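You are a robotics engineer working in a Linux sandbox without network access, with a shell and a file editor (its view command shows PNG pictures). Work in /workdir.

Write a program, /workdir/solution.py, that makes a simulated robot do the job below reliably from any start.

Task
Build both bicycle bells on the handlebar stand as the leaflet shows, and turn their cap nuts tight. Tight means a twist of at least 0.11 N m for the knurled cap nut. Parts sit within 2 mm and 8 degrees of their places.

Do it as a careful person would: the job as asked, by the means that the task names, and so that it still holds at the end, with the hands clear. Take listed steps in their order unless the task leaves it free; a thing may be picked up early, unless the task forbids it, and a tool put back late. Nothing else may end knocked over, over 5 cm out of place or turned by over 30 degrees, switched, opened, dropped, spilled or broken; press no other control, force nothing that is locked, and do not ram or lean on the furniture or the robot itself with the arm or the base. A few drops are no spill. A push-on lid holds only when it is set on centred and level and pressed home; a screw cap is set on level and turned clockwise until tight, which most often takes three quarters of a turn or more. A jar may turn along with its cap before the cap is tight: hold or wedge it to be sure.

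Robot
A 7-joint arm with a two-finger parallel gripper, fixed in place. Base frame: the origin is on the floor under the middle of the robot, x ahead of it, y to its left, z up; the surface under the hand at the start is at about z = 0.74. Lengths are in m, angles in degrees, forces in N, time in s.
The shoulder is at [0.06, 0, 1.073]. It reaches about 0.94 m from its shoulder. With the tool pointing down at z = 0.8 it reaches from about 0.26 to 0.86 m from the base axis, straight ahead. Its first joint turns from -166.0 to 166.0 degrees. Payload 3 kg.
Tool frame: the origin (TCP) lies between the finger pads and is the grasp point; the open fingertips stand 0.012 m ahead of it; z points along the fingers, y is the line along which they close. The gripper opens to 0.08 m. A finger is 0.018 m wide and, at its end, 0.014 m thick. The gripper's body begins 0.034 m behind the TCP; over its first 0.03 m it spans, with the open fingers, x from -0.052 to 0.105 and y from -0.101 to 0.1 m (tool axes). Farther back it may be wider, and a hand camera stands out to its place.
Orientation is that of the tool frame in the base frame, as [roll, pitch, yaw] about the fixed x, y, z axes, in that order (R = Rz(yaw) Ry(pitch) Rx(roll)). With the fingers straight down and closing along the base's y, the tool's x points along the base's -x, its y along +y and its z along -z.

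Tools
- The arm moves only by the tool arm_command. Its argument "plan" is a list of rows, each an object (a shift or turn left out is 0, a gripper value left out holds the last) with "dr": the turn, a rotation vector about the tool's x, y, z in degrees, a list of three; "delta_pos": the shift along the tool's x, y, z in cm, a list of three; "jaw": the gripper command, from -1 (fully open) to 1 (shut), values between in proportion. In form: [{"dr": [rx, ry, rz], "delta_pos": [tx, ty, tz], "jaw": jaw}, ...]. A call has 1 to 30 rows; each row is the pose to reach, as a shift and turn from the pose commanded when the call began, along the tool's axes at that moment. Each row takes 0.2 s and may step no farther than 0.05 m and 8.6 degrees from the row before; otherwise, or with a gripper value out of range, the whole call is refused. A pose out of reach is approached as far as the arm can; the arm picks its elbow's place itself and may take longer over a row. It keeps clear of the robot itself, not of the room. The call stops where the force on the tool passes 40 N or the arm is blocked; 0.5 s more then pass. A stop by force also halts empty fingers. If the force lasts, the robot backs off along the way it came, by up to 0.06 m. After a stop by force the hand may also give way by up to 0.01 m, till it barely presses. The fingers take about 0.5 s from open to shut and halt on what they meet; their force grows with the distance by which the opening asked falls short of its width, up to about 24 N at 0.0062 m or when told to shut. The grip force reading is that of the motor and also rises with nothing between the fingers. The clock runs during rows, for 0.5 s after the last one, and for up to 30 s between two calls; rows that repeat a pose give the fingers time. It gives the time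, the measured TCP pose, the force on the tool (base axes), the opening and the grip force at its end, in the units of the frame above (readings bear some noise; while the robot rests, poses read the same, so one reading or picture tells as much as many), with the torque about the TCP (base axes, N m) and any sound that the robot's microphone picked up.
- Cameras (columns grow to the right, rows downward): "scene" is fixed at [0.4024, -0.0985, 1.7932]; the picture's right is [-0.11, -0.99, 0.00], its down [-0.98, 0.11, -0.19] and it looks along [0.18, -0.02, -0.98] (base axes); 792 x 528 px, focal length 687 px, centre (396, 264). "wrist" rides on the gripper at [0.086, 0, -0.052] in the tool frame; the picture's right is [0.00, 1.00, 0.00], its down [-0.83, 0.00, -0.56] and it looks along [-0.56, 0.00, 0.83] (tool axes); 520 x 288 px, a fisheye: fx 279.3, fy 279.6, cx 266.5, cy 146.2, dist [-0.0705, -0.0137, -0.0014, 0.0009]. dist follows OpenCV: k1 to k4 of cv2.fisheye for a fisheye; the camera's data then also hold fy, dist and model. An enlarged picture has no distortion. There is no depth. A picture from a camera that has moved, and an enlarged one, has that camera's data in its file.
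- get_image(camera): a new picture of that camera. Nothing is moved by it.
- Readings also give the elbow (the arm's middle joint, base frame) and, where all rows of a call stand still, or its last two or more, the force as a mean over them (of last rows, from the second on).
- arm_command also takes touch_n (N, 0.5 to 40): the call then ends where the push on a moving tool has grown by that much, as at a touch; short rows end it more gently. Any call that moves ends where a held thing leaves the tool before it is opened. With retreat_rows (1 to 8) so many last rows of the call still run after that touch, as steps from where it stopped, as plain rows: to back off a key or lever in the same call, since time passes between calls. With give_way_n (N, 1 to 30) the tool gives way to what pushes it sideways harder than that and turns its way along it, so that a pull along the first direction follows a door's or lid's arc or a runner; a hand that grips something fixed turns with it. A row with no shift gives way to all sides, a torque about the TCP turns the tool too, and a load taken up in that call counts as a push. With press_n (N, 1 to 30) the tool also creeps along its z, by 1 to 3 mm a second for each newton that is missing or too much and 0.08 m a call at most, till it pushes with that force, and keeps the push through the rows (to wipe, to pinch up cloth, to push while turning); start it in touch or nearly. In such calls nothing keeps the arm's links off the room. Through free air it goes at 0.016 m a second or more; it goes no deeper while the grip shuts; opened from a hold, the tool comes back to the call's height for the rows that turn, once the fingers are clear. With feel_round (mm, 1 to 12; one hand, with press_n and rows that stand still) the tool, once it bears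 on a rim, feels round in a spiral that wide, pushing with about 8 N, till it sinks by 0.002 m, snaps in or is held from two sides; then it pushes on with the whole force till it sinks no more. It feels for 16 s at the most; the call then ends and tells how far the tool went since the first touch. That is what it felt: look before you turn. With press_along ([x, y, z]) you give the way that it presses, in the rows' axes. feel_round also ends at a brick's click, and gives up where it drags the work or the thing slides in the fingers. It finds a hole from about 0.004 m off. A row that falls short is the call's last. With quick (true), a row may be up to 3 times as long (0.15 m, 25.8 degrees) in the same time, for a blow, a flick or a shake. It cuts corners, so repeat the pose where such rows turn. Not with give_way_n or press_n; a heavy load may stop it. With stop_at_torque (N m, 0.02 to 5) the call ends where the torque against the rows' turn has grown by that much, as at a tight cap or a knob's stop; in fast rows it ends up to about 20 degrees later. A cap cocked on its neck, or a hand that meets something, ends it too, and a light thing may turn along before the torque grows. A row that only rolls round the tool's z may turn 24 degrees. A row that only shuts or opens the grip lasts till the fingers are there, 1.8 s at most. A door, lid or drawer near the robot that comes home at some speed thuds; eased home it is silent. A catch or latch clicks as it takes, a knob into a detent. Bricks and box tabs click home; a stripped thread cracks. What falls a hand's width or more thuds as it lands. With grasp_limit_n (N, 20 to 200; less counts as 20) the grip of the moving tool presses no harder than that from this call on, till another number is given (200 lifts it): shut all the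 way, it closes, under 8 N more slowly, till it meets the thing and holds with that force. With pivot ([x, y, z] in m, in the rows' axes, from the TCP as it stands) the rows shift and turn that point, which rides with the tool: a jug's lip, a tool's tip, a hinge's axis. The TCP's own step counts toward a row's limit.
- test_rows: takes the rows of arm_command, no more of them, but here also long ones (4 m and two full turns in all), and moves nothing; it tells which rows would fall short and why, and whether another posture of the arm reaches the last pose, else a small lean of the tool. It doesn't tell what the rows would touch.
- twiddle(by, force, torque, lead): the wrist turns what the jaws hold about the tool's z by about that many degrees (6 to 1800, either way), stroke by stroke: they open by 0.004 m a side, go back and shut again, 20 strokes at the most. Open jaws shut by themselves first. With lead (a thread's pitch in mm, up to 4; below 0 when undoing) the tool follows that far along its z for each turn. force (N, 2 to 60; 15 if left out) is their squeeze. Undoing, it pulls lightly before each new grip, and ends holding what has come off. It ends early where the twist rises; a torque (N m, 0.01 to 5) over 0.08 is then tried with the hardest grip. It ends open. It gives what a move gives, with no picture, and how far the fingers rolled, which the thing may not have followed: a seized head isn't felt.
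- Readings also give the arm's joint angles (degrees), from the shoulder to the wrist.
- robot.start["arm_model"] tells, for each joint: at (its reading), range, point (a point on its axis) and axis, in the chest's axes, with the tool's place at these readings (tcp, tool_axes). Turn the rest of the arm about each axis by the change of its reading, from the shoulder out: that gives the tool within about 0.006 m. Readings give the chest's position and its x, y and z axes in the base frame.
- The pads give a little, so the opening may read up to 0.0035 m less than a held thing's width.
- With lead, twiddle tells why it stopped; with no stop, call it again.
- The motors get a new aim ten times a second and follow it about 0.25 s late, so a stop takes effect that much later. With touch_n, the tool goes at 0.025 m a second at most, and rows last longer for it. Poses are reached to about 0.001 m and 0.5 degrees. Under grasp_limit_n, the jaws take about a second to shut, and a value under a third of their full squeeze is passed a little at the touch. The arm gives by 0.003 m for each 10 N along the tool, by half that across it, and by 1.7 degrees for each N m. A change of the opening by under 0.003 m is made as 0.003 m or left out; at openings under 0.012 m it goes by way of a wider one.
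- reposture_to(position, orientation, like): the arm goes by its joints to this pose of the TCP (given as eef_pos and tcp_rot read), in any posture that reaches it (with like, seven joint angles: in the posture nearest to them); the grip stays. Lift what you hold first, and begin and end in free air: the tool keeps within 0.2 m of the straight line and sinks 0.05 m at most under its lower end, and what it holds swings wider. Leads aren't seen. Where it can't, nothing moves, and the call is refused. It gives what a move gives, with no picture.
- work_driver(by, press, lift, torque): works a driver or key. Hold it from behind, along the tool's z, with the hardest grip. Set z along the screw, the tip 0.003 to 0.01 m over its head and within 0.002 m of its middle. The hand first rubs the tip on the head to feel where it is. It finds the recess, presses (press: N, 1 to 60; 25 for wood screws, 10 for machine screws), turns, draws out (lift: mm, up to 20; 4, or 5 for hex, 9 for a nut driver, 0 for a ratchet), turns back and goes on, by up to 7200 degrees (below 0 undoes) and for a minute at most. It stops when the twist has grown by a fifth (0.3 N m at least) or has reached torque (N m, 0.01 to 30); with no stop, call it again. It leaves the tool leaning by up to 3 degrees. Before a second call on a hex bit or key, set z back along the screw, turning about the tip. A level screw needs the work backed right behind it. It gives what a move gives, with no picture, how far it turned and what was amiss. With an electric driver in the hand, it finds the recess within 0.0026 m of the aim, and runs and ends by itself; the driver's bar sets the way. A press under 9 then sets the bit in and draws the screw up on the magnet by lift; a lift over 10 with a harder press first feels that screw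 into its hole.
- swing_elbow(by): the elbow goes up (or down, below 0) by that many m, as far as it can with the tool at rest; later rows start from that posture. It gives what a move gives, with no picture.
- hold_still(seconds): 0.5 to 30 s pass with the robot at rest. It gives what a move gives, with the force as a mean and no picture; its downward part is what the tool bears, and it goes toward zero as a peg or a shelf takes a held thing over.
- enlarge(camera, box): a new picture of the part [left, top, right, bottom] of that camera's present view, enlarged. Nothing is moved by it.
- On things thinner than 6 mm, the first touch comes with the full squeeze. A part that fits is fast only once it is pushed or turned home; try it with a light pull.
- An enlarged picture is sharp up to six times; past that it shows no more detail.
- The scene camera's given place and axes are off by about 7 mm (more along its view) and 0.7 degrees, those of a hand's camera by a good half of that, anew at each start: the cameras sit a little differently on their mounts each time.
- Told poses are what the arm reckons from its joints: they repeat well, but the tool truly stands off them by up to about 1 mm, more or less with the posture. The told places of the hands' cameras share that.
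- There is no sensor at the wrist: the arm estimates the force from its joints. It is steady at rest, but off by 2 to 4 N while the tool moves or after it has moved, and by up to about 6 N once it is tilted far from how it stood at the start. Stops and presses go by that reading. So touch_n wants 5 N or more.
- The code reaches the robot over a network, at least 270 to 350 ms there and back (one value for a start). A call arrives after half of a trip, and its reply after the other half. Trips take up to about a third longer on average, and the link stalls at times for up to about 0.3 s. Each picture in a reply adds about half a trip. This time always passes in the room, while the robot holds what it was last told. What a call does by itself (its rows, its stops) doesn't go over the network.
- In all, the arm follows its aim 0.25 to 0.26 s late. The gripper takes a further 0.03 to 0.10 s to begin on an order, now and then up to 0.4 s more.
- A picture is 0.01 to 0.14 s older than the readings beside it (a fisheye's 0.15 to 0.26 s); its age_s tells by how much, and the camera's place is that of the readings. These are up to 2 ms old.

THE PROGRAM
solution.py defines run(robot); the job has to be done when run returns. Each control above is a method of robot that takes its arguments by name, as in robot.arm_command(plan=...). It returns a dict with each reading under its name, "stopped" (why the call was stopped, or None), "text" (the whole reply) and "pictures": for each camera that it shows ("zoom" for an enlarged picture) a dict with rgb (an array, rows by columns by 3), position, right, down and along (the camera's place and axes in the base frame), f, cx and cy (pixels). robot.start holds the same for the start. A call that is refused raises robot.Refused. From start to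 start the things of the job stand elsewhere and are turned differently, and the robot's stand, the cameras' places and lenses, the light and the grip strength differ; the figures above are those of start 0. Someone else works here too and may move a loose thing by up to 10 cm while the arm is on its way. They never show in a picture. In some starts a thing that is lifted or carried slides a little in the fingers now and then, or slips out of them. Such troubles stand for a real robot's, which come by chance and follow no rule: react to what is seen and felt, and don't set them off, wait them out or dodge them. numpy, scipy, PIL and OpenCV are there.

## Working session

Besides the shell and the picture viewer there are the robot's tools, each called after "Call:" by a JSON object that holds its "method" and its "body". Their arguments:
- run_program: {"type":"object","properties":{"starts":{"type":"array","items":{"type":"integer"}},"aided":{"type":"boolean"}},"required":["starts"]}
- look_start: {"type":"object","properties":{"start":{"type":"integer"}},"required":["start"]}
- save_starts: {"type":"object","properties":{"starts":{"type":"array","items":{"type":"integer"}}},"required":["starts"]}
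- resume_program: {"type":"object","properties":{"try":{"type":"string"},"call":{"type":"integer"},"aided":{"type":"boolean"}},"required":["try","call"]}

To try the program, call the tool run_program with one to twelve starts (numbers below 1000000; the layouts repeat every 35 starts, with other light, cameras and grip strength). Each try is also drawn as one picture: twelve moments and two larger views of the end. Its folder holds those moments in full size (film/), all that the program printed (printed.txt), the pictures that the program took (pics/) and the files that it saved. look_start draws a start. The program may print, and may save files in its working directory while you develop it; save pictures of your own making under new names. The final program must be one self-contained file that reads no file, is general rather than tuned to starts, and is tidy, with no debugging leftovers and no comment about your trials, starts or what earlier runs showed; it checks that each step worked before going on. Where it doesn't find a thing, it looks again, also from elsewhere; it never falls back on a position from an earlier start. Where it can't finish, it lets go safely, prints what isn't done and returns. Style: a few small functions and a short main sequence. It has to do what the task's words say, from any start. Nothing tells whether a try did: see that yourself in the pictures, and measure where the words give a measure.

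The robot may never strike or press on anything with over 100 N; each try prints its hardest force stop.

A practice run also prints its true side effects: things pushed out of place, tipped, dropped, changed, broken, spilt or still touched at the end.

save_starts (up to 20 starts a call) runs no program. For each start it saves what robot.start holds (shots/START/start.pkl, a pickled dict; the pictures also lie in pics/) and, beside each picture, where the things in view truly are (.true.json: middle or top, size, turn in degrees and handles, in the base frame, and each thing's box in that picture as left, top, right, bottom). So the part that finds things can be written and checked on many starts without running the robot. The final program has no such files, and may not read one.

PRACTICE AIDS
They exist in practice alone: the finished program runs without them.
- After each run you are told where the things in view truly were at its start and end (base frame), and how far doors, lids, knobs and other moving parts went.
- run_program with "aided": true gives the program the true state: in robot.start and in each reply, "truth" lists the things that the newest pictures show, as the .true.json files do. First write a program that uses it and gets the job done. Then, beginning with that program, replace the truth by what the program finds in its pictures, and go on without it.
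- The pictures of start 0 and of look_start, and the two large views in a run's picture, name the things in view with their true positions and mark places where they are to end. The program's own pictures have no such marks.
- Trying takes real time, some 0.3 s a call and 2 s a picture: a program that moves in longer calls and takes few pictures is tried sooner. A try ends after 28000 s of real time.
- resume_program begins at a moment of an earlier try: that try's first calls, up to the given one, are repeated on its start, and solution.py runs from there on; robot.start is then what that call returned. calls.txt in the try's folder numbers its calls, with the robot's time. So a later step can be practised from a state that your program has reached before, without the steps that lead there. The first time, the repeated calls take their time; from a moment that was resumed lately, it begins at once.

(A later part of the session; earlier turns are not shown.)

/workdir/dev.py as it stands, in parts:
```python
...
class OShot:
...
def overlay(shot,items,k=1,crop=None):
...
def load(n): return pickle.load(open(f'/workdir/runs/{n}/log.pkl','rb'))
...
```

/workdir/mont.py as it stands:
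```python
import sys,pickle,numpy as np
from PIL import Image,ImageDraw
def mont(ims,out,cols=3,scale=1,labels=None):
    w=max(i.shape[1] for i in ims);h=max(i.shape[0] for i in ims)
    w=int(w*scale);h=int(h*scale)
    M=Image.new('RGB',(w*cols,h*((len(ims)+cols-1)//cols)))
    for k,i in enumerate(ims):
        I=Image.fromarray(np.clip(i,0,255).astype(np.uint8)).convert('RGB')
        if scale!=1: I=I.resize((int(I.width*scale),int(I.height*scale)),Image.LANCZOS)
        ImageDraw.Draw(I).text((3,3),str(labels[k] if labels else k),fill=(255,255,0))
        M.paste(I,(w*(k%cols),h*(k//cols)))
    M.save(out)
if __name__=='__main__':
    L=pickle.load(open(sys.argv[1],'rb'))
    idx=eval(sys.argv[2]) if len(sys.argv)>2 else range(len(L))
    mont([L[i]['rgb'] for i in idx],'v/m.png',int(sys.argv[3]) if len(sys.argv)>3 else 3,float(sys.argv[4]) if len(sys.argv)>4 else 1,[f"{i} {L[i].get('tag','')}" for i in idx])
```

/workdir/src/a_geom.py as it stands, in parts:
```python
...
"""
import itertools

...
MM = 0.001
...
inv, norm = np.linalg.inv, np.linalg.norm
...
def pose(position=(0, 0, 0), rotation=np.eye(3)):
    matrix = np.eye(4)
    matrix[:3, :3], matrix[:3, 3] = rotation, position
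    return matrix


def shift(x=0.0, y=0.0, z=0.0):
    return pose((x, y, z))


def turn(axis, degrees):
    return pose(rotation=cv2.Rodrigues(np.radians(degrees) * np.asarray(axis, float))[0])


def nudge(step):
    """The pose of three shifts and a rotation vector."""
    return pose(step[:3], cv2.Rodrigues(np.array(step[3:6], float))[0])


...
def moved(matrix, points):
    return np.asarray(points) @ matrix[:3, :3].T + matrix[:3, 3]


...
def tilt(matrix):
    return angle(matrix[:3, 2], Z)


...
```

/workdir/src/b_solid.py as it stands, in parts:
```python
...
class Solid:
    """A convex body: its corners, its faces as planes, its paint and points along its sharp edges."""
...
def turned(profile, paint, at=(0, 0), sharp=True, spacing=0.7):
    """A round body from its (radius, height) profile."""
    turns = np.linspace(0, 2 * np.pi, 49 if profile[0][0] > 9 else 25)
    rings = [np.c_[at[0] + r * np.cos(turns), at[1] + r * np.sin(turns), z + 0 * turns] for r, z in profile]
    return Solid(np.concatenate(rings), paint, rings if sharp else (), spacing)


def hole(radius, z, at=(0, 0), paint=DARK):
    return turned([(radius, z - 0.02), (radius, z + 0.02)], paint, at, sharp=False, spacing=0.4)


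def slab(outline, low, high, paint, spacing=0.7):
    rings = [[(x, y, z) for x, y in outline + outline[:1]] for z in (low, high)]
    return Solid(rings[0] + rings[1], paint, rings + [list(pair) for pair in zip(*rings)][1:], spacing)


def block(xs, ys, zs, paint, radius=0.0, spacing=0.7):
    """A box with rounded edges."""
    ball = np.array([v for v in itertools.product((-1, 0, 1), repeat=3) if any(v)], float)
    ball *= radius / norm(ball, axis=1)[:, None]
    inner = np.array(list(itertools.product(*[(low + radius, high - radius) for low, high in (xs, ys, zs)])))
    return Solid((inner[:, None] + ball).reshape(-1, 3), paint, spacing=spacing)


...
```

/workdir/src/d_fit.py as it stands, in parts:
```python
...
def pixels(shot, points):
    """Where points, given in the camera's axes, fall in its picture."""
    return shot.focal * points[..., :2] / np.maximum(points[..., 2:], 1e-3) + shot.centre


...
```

View /workdir/v/m.png

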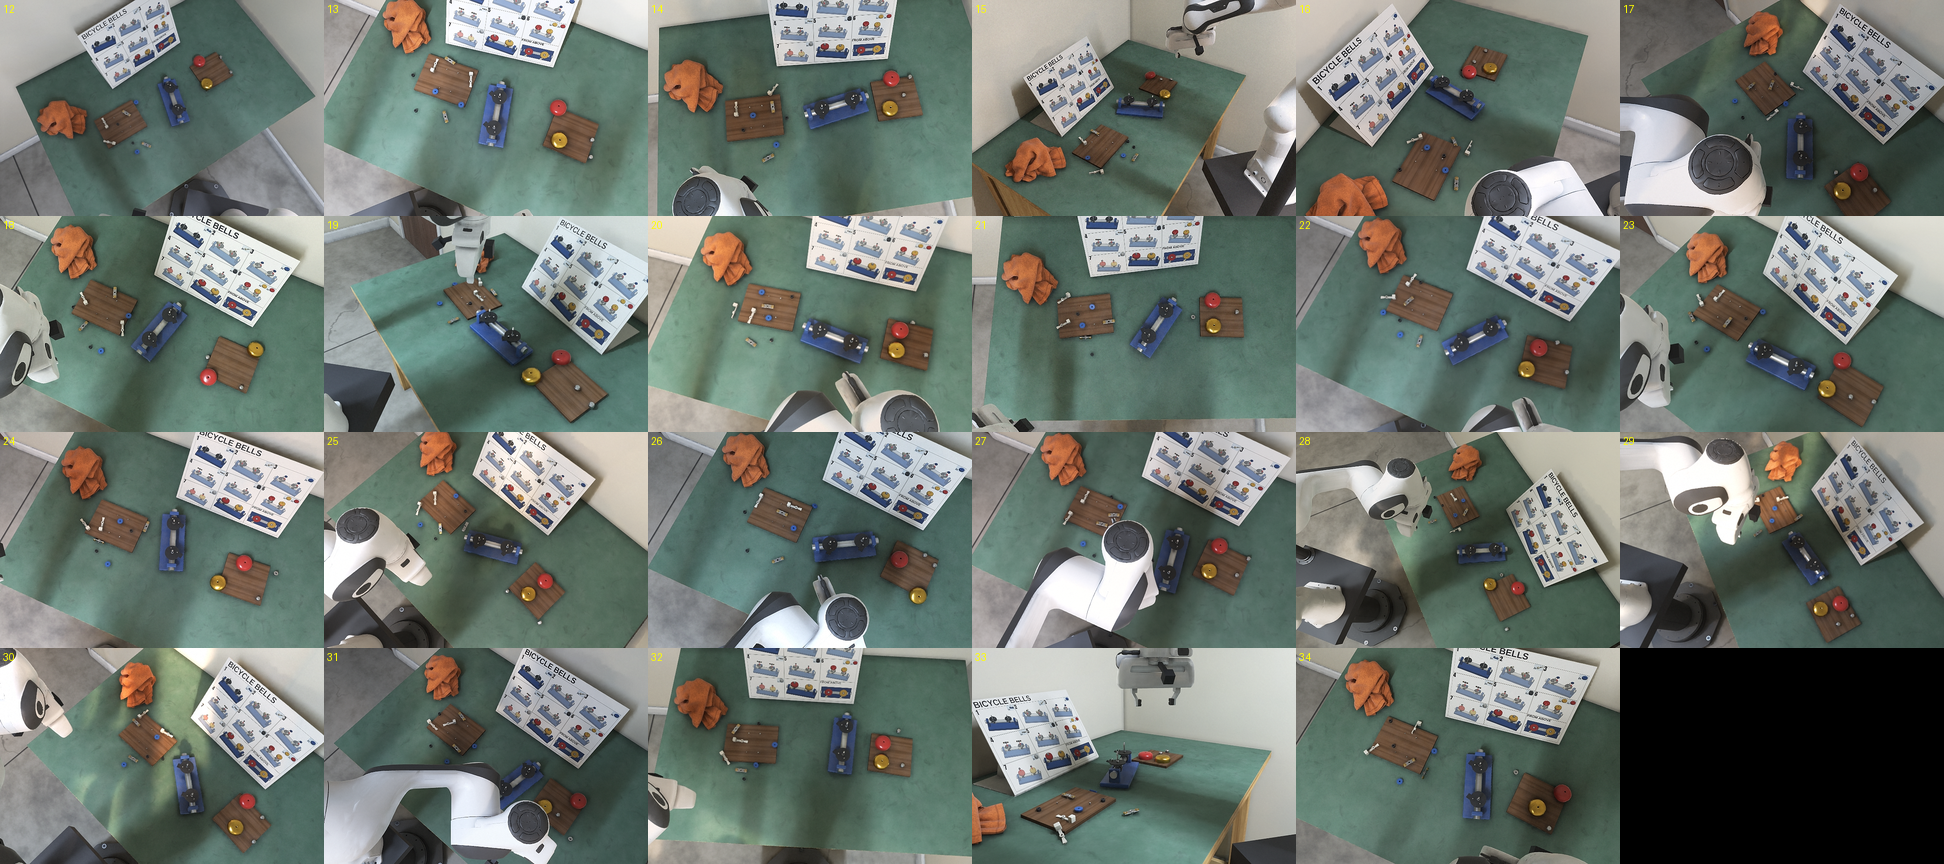

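```bash
cd /workdir; export OMP_NUM_THREADS=1 OPENBLAS_NUM_THREADS=1
cat > src/c_parts.py <<'E'
class Kind:
    """A kind of part. Its z axis runs up through its hole, as it sits in the finished bell."""

    def __init__(self, name, solids, paints, length, turns=0):
        self.name, self.solids, self.paints, self.length, self.turns = name, solids, paints, length * MM, turns
        self.corners = np.concatenate([solid.corners for solid in solids])
        self.middle = (self.corners.min(axis=0) + self.corners.max(axis=0)) / 2
        self.size = np.ptp(self.corners, axis=0).max()


def toothed(radius, low, high, teeth, paint):
    """A gear wheel: a disc whose creases are the outlines of its teeth."""
    turns = (np.arange(teeth)[:, None] + (-0.33, -0.1, 0.1, 0.33)) * 2 * np.pi / teeth
    radii = radius + np.array([0, 0.95, 0.95, 0])
    outlines = np.stack([radii * np.cos(turns), radii * np.sin(turns), high + 0 * turns], axis=2)
    return Solid(turned([(radius, low), (radius, high)], paint).corners / MM, paint, [*outlines, *(outlines - (high - low) * Z)])


def rectangle(x0, x1, half_width):
    return [(x0, -half_width), (x1, -half_width), (x1, half_width), (x0, half_width)]


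def dome(name, paint):
    profile = [(29, 0), (29.2, 6), (28.5, 11), (26.2, 15), (22, 18), (17, 20), (11, 21.2), (3, 21.6)]
    return Kind(name, [turned(profile, paint, sharp=False, spacing=1.5), hole(2.7, 21.6)], [paint], 58)


LEVER = Kind("thumb lever", [
    block((-34.5, -22.2), (-7, 7), (0, 16), PALE, 1.9), slab(rectangle(-23, -3, 3.45), 0, 2.9, PALE),
    slab([(3, -2.1), (20.9, -4.8), (20.9, 4.8), (3, 2.1)], 0, 2.9, PALE),
    turned([(5.2, 0), (5.2, 6.8)], PALE), hole(2.3, 6.8), hole(2.3, 0)], [PALE], 56, turns=1)
GEAR = Kind("gear", [
    toothed(10.03, 4, 7.7, 27, BLUE), turned([(3.55, 0.2), (3.55, 4)], BLUE), hole(2.28, 7.7), hole(2.28, 0.2)], [BLUE], 22)
STRIKER = Kind("striker", [
    slab(rectangle(-21, 21, 6), 5, 6.8, PALE), turned([(4.2, 0.2), (4.2, 5)], MIRROR),
    turned([(6.5, 4.8), (6.5, 7.8)], PALE), hole(2.75, 7.8), hole(2.75, 0.2),
    *[turned([(r, 6.8), (r, top)], paint, (x, 0)) for x in (-17.05, 17.05) for r, top, paint in ((5.15, 8.3, YELLOW), (1.95, 9.2, PALE))]],
    [PALE, YELLOW], 45, turns=2)
SPACER = Kind("spacer", [turned([(6.03, 0.2), (6.03, 7.8)], DARK), hole(2.75, 7.8), hole(2.75, 0.2)], [DARK], 13)
RED_DOME, BRASS_DOME = dome("red dome", RED), dome("brass dome", YELLOW)
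NUT = Kind("cap nut", [
    turned([(7.7, 0), (7.7, 8.55)], MIRROR), turned([(7.6, 8.55), (6.04, 11.56), (0.1, 13)], PALE), hole(2.6, 0)], [PALE], 15)

# The stand's x axis runs along its bar; the levers point to -y. A bell's origin is the middle of its plate.
BELLS = [shift(x * MM, 0, 67.4 * MM) for x in (-55.05, 55.05)]
LEVER_SEAT = shift(0, -17.08 * MM) @ turn(Z, 56.7)
GEAR_SEAT = shift(14.66 * MM, 5.27 * MM)


def bell_base():
    def at(seat, x=0, y=0):
        return tuple(moved(seat, (x * MM, y * MM, 0))[:2] / MM)
    return [turned([(26.03, -2.9), (26.03, 0)], DARK, spacing=1),
            slab([at(LEVER_SEAT, *corner) for corner in rectangle(-20.8, -6, 7.9)], -2.9, 0, DARK),
            turned([(4, 0), (4, 3.8)], PALE), turned([(2.5, 0), (2.5, 33.6), (1.3, 35.6)], MIRROR),
            *[turned([(2, 0), (2, top - 0.8), (1.4, top)], MIRROR, at(seat)) for seat, top in ((LEVER_SEAT, 9.2), (GEAR_SEAT, 8.7))],
            *[turned([(1.5, 0), (1.5, 3.5)], DARK, at(LEVER_SEAT, -16, y)) for y in (-6.5, 6.5)]]


def placed(solids, where):
    """Copies of the solids at another pose."""
    copies = [copy.copy(solid) for solid in solids]
    for solid in copies:
        solid.corners, solid.planes = moved(where, solid.corners), solid.planes @ inv(where)
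        solid.creases = np.hstack([moved(where, solid.creases[:, :3]), solid.creases[:, 3:] @ where[:3, :3].T])
    return copies


BELL_BASE = bell_base()
STAND = [block((-110, 110), (-45, 45), (0, 15.5), BLUE, 2, spacing=3),
         *[block((x - 6, x + 6), (-15, 15), (10, 66), BLUE, 2, spacing=3) for x in (-99.2, 99.2)],
         *placed([turned([(11, -115), (11, 115)], MIRROR, spacing=30)], shift(z=50 * MM) @ turn(Y, 90))]


def fingers(opening):
    """Both fingers in the tool's axes: the pad, the steel behind it and the shank."""
    def piece(paint, side, *sections):
        corners = [(x, side * (opening / MM / 2 + y), z) for half, z, *ys in sections for y in ys for x in (-half, half)]
        return Solid(corners, paint)
    return [piece(paint, side, *sections) for side in (-1, 1) for paint, *sections in (
        (DARK, (9.07, 10.85, 0.2, 9.46), (9.07, -4.5, 0.2, 9.5)), (PALE, (9.07, 10.85, 9.46, 14.25), (9.07, -4.5, 9.5, 14.5)),
        (PALE, (9.07, -4.5, 8.3, 15.5), (10.5, -25, 15, 29)))]


E
sed -i 's/^import itertools/import copy\nimport itertools/' src/a_geom.py
cat > src/e_see.py <<'E'
# ---------------------------------------------------------------- colours

TABLE, WOOD, UNSEEN = GROUND, 7, 8


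def colour_features(image):
    """Redness, blueness and brightness, all logarithmic."""
    logs = np.log(image + 4)
    return logs[..., 0] - logs[..., 1], logs[..., 2] - logs[..., 1], logs.mean(axis=2)


def table_colour(image):
    red, blue, bright = colour_features(image)
    green = (red < -0.1) & (blue < 0.05)
    return np.array([np.median(feature[green]) for feature in (red, blue, bright)]) if green.mean() > 0.1 else None


def paint_labels(image, table):
    """Sorts the pixels by paint; the table's colour sets the white balance."""
    red, blue, bright = colour_features(image)
    red, blue = red - (table[0] + 0.245), blue - (table[1] + 0.12)
    labels = np.where(bright > table[2] - 0.15, PALE, DARK).astype(np.uint8)
    labels[red < -0.12] = TABLE
    labels[(red > 0.14) & (blue < -0.1)] = WOOD
    labels[blue > 0.14] = BLUE
    labels[red > 0.58] = RED
    labels[(blue < -0.6) & (red < -0.75 * blue)] = YELLOW
    near = [cv2.dilate(np.uint8(labels == paint), np.ones((5, 5))) > 0 for paint in (TABLE, WOOD)]
    labels[near[0] & near[1] & (labels == np.clip(labels, PALE, DARK)) & (blue < -0.08) & (bright < table[2] + 0.3)] = WOOD
    return labels


def outline(shot, solid, to_camera, scale=1.0, origin=(0, 0)):
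    """A solid's outline in a picture, in sixteenths of a pixel."""
    points = (pixels(shot, moved(to_camera, solid.corners)) - origin) * scale
    return cv2.convexHull(np.int32(np.clip(points, -1e5, 1e5) * 16))


def painted(shot, solids, to_camera, scale, origin, size):
    """A small drawing of the solids' paints."""
    canvas, eye = np.zeros((size, size), np.uint8), inv(to_camera)[:3, 3]
    for solid in sorted(solids, key=lambda s: s.corners[:, 2].max() if eye[2] > 0 else -s.corners[:, 2].min()):
        if np.ptp(solid.corners[:, 2]) > 0.1 * MM or (eye[2] > solid.corners[0, 2]) == (solid.corners[0, 2] > MM):
            cv2.fillConvexPoly(canvas, outline(shot, solid, to_camera, scale, origin), solid.paint, shift=4)
    return canvas


def paint_gains(labels, paint):
    """How much each pixel speaks for or against a surface of this paint."""
    gains = np.full(UNSEEN + 1, -0.4, np.float32)
    gains[[TABLE, WOOD]], gains[UNSEEN], gains[paint] = -0.7, 0, 1
    if paint == MIRROR:
        gains[:], gains[[PALE, DARK]] = -0.05, 0.5
    elif paint != PALE:
        gains[PALE] = 0
    if paint in (PALE, BLUE):
        gains[DARK] = 0.1
    if paint == YELLOW:
        gains[[WOOD, RED]] = -0.25, 0
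    return gains[labels]


def orientations(kind):
    """Ways in which a part may lie."""
    if kind.turns:
        return [turn(Z, yaw) @ turn(Y, pitch) @ turn(X, roll) for yaw in range(0, 360 // kind.turns, 12)
                for roll in (0, 35, -35, 75, -75, 100, -100, 180) for pitch in ((0, 17, -17) if abs(roll) < 40 else (0,))]
    leans = {GEAR: (16, 33, 60, 90, 120, 150), SPACER: (30, 60, 90), NUT: (25, 60, 90, 125, 160)}.get(kind, (10, 20, 35))
    return [np.eye(4), turn(X, 180)] + [turn(Z, yaw) @ turn(X, lean) for lean in leans for yaw in range(0, 360, 20)]


def nearest_point(shots, spots, guess):
    """The point that the shots show at these pixels; along a single ray it stays near the guess."""
    matrix, vector = np.eye(3) * 1e-4, guess * 1e-4
    for shot, spot in zip(shots, spots):
        ray = shot.camera[:3, :3] @ np.r_[(spot - shot.centre) / shot.focal, 1]
        across = np.eye(3) - np.outer(ray, ray) / ray.dot(ray)
        matrix, vector = matrix + across, vector + across @ shot.camera[:3, 3]
    return np.linalg.solve(matrix, vector)


def paint_search(kind, shots, guess, turns, slack):
    """For each orientation, the place within slack of the guess where the paints agree best: (score, pose), best first."""
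    paints, size, windows = sorted({solid.paint for solid in kind.solids}), 56, []
    for shot in shots:
        seen = moved(inv(shot.camera), guess)
        scale = 42 * seen[2] / (kind.size * shot.focal)
        margin = int(42 * slack / kind.size) + 1
        origin = pixels(shot, seen) - size / 2 / scale
        warp = np.c_[np.eye(2) * scale, margin - origin * scale]
        gains = [cv2.warpAffine(cv2.GaussianBlur(paint_gains(shot.labels, paint), (0, 0), 0.4 / scale), warp,
                                (size + 2 * margin,) * 2) for paint in paints]
        windows.append((shot, scale, origin, margin, np.dstack(gains)))
    found = []
    for rotation in turns:
        where, score, spots = shift(*guess) @ rotation @ shift(*-kind.middle), 0, []
        for shot, scale, origin, margin, gains in windows:
            drawing = painted(shot, kind.solids, inv(shot.camera) @ where, scale, origin, size)
            _, best, _, corner = cv2.minMaxLoc(cv2.matchTemplate(gains, np.float32(drawing[..., None] == paints), cv2.TM_CCORR))
            score += best / len(shots)
            spots.append(origin + (size / 2 + np.array(corner) - margin) / scale)
        found.append((score, shift(*nearest_point(shots, spots, guess) - guess) @ where))
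    return sorted(found, key=lambda item: -item[0])


def paint_agreement(kind, shot, where):
    """From about 1 for the right part in the right pose down to 0; its paint spilling over the outline counts against."""
    size, to_camera = shot.labels.shape[0], inv(shot.camera) @ where
    drawing = painted(shot, kind.solids, to_camera, 1, (0, 0), size)
    gains = sum(paint_gains(shot.labels[drawing == paint], paint).sum() for paint in {s.paint for s in kind.solids})
    reach = int(2.5 * MM * shot.focal / max(moved(to_camera, kind.middle)[2], 0.05))
    around = (cv2.dilate(drawing, np.ones((2 * reach + 1,) * 2)) > 0) & (drawing == 0)
    area = ((drawing > 0) & (drawing != MIRROR) & (shot.labels != UNSEEN)).sum() + 0.3 * (drawing == MIRROR).sum()
    return (gains - np.isin(shot.labels[around], kind.paints).sum()) / (area + 50)


def refine(kind, shots, where, reaches, spread=(3, 3, 3, 10, 10, 10), blockers=()):
    """Fits a part's pose to the edges; spread is in mm and degrees. Returns the pose and the share of edges seen."""
    where, back = where @ shift(*kind.middle), shift(*-kind.middle)
    scenes = [(shot, kind.solids, [(solids, inv(where @ back) @ at) for solids, at in [(shot.fingers, shot.tool), *blockers]])
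              for shot in shots]
    cameras = [inv(shot.camera) @ where for shot in shots]
    x, share = fit(scenes, lambda x: [camera @ nudge(x) @ back for camera in cameras],
                   np.r_[np.array(spread[:3]) * MM, np.radians(spread[3:])], reaches)
    return where @ nudge(x) @ back, share


def find_pose(kind, shots, guess):
    """The pose of a part that lies near the guess, and how well the pictures bear it out."""
    guess = moved(paint_search(kind, shots, guess, orientations(kind)[::5], 0.025)[0][1], kind.middle)
    distinct = []
    for _, where in paint_search(kind, shots, guess, orientations(kind), 0.004 + kind.size / 5):
        axes = slice(0 if kind.turns == 1 else 2, 3)
        if len(distinct) < 8 and all(norm((where - other)[:3, axes]) > 0.45 for other in distinct):
            distinct.append(where)
    results = []
    for where in distinct:
        where, share = refine(kind, shots, where, (2, 2, 1.5, 1, 0.7, 0.5))
        results.append((share, np.mean([paint_agreement(kind, shot, where) for shot in shots]), where))
    share, agreement, where = max(results, key=lambda result: result[0] + result[1])
    trials = [where @ turn(Z, yaw) for yaw in ((0, 4.4, 8.9) if kind is GEAR else (0,))]
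    where, share = max((refine(kind, shots, trial, (1, 0.7, 0.5, 0.4, 0.3)) for trial in trials), key=lambda result: result[1])
    return where, share, agreement


E
cat >> dev.py <<'E'
def dress(s,table):
    s.fingers=fingers(s.opening); s.labels=paint_labels(s.smooth,table)
    for f in s.fingers: cv2.fillConvexPoly(s.labels,outline(s,f,inv(s.camera)@s.tool),UNSEEN,shift=4)
    return s
PAL=np.array([(40,110,60),(240,240,240),(0,0,0),(40,60,255),(255,0,0),(255,230,0),(0,255,255),(130,80,40),(150,0,150)],np.uint8)
KN={'thumb lever':LEVER,'bell gear':GEAR,'bell striker':STRIKER,'bell spacer':SPACER,'red bell dome':RED_DOME,'brass bell dome':BRASS_DOME,'knurled cap nut':NUT}
E
cat > t_pose.py <<'E'
from dev import *
H=pickle.load(open('H.pkl','rb')); out={}
for st in map(int,sys.argv[1:]):
    L=load(f'007_start{st}'); table=table_colour(OShot(L[14]).smooth); ims=[]
    for i in range(17,len(L),4):
        t=L[i]['truth']; k=KN[t['name']]; S=[dress(OShot(p,H[st]),table) for p in L[i:i+4]]
        t0=time.time(); g=np.array([*t['centre'][:2],.752])+[.004,-.003,0]
        T,sh,ag=find_pose(k,S[:2],g); dt=time.time()-t0
        T2,sh2=refine(k,S,T,(1,1,.7,.5,.4,.3)); out[st,i]=T2
        print(st,i,'%-12s'%k.name,'tilt %3d -> %5.1f %5.1f'%(t['tilt'],tilt(T),tilt(T2)),'err',((moved(T2,k.middle)-t['centre'])/MM).round(1),'low %.1f'%(moved(T2,k.corners)[:,2].min()*1e3-740),'2v4',((moved(T,k.middle)-moved(T2,k.middle))/MM).round(2),'share %.2f %.2f ag %.2f t %.1f'%(sh,sh2,ag,dt))
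        ims+=[overlay(S[2],[(k.solids,inv(S[2].camera)@T,())],2,240),cv2.resize(PAL[S[1].labels][60:460,60:460],(240,240))]
    mont(ims,f'v/p{st}.png',8)
    pickle.dump(out,open(f'poses{st}.pkl','wb'))
E
python3 t_pose.py 0 25 > o1.txt & python3 t_pose.py 5; wait; cat o1.txt; python3 -c "
from mont import *
mont([np.array(Image.open(f'v/p{s}.png')) for s in (0,25,5)],'v/m.png',1,.9)"
```

```text
5 17 cap nut      tilt   0 ->   1.5   0.8 err [ 0.5 -0.8 -0.1] low 9.3 2v4 [-0.2   0.02  0.02] share 0.67 0.53 ag 0.83 t 0.6
5 21 cap nut      tilt   0 ->   1.1   1.3 err [ 0.5 -0.7  0.1] low 9.4 2v4 [-0.21  0.01  0.1 ] share 0.69 0.63 ag 0.81 t 0.6
5 25 brass dome   tilt   0 ->   0.5   0.6 err [ 0.4 -0.5 -0.6] low 9.3 2v4 [ 0.01 -0.18 -0.34] share 0.47 0.43 ag 0.93 t 0.3
5 29 red dome     tilt   0 ->   3.1   3.5 err [ 0.7 -0.1  1.5] low 9.9 2v4 [-0.44  0.16  0.31] share 0.46 0.38 ag 0.94 t 0.3
5 33 striker      tilt   0 ->   0.6   0.3 err [ 0.8 -0.3  0.1] low 10.6 2v4 [ 0.05 -0.02 -0.13] share 0.69 0.64 ag 0.79 t 1.3
5 37 striker      tilt  20 ->  19.7  19.5 err [ 0.2 -0.6 -0.7] low -0.6 2v4 [ 0.09 -0.08 -0.45] share 0.62 0.59 ag 0.78 t 1.4
5 41 gear         tilt   0 ->   4.7   3.6 err [ 0.8 -0.5 -0.2] low 9.8 2v4 [-0.09 -0.01  0.22] share 0.40 0.37 ag 0.83 t 0.6
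5 45 gear         tilt   0 ->   2.5   1.6 err [-0.1 -2.3 -2.1] low -1.9 2v4 [-0.29 -0.1   0.06] share 0.39 0.33 ag 0.85 t 0.6
5 49 spacer       tilt   0 -> 179.2 179.1 err [-0.1 -2.7 -3.4] low -3.3 2v4 [-0.04 -0.01  0.03] share 0.77 0.54 ag 0.84 t 0.3
5 53 thumb lever  tilt   0 ->   0.6   0.3 err [-0.1 -3.1 -3.1] low 6.9 2v4 [ 0.03 -0.02 -0.2 ] share 0.67 0.53 ag 0.92 t 1.3
5 57 thumb lever  tilt  90 ->  89.4  89.1 err [ 0.1 -3.2 -2.7] low -3.1 2v4 [-0.13  0.04 -0.18] share 0.69 0.50 ag 0.89 t 1.3
5 61 spacer       tilt  90 ->  87.5  89.2 err [ 0.8 -3.4 -3.5] low -3.6 2v4 [ 0.28 -0.03 -0.5 ] share 0.42 0.48 ag 0.93 t 0.3
0 17 cap nut      tilt   0 ->   1.5   1.9 err [ 0.2 -0.1  0.1] low 9.3 2v4 [-0.11  0.08  0.02] share 0.60 0.61 ag 0.78 t 0.6
0 21 cap nut      tilt   0 ->   1.3   1.3 err [-0.1 -0.5  0.2] low 9.5 2v4 [-0.04  0.01  0.01] share 0.65 0.59 ag 0.77 t 0.6
0 25 red dome     tilt  19 -> 164.4 162.8 err [-2.2 -1.4 -9.6] low -3.4 2v4 [ 0.13  0.13 -0.26] share 0.53 0.37 ag 0.92 t 0.3
0 29 striker      tilt   0 ->   0.5   0.3 err [-0.2  0.3 -0.2] low 10.2 2v4 [-0.21  0.24  0.46] share 0.63 0.64 ag 0.76 t 1.3
0 33 thumb lever  tilt   0 ->   0.1   0.1 err [ 0.3 -0.3 -0.5] low 9.5 2v4 [-0.07  0.08  0.16] share 0.67 0.64 ag 0.85 t 1.3
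0 37 spacer       tilt   0 ->   0.3   0.2 err [ 0.3 -0.1 -1.1] low -0.9 2v4 [ 0.07 -0.05 -0.06] share 0.71 0.61 ag 0.96 t 0.3
0 41 gear         tilt   0 ->  16.0  16.1 err [-12.7 -33.5  10.8] low 20.2 2v4 [-0.06 -0.11 -0.06] share 0.00 0.00 ag 0.00 t 0.7
0 45 gear         tilt 180 -> 177.0 177.6 err [-0.3 -0.7 -0.3] low -0.5 2v4 [-0.    0.02  0.06] share 0.40 0.38 ag 0.83 t 0.6
0 49 spacer       tilt 180 ->   1.7   1.1 err [-0.5 -0.4 -1. ] low -0.9 2v4 [ 0.32  0.03 -0.16] share 0.64 0.53 ag 0.89 t 0.3
0 53 striker      tilt   0 ->   0.2   0.2 err [ 0.1  0.1 -0.2] low 10.3 2v4 [ 0.07 -0.02  0.09] share 0.57 0.54 ag 0.77 t 1.5
0 57 thumb lever  tilt  90 ->  90.3  88.4 err [-0.2 -0.5 -0.1] low -0.5 2v4 [-0.01  0.15  0.1 ] share 0.65 0.54 ag 0.88 t 1.4
25 17 cap nut      tilt  89 ->  60.0  60.0 err [28.  19.9 23.5] low 20.6 2v4 [0. 0. 0.] share 0.00 0.00 ag 0.00 t 0.7
25 21 brass dome   tilt   0 ->   2.2   2.2 err [-0.7  0.7  0.9] low 10.0 2v4 [0.01 0.   0.02] share 0.42 0.35 ag 0.92 t 0.3
25 25 red dome     tilt   0 -> 173.7 173.7 err [-0.1  0.3 -9.3] low 0.2 2v4 [0.02 0.01 0.  ] share 0.41 0.29 ag 0.93 t 0.3
25 29 cap nut      tilt   0 ->   0.8   2.6 err [-0.2  0.5 -0.2] low -1.1 2v4 [ 0.12 -0.31 -0.48] share 0.56 0.58 ag 0.82 t 0.7
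25 33 striker      tilt 180 -> 179.4 179.5 err [-0.2 -0.1 -1.5] low -1.0 2v4 [ 0.29 -0.27 -0.58] share 0.58 0.51 ag 0.86 t 1.4
25 37 spacer       tilt   0 ->   0.7   1.0 err [-0.5  0.3 -0.9] low 9.2 2v4 [-0.14  0.09  0.2 ] share 0.72 0.64 ag 0.89 t 0.3
25 41 spacer       tilt   0 ->   1.0   1.0 err [-0.4 -0.1 -0.7] low -0.6 2v4 [ 0.06  0.   -0.07] share 0.78 0.60 ag 0.70 t 0.3
25 45 striker      tilt  18 ->  16.4  17.8 err [-0.4  0.1  0.5] low 1.0 2v4 [-0.01  0.01 -0.17] share 0.67 0.62 ag 0.80 t 1.5
25 49 gear         tilt   0 ->   2.4   2.8 err [-0.4  0.4 -0.4] low 9.7 2v4 [-0.08 -0.01  0.06] share 0.43 0.38 ag 0.82 t 0.6
25 53 thumb lever  tilt   0 ->   0.2   0.4 err [-1.   0.  -0.2] low 9.6 2v4 [ 0.12  0.05 -0.23] share 0.67 0.66 ag 0.94 t 1.4
25 57 gear         tilt   0 ->   1.8   2.2 err [-0.5  0.6  0.1] low 0.2 2v4 [-0.03  0.03  0.07] share 0.38 0.35 ag 0.85 t 0.6
25 61 thumb lever  tilt  15 ->  14.4  14.7 err [-0.5 -0.2  0.1] low -0.5 2v4 [-0.47  0.21  0.65] share 0.67 0.56 ag 0.93 t 1.4
```

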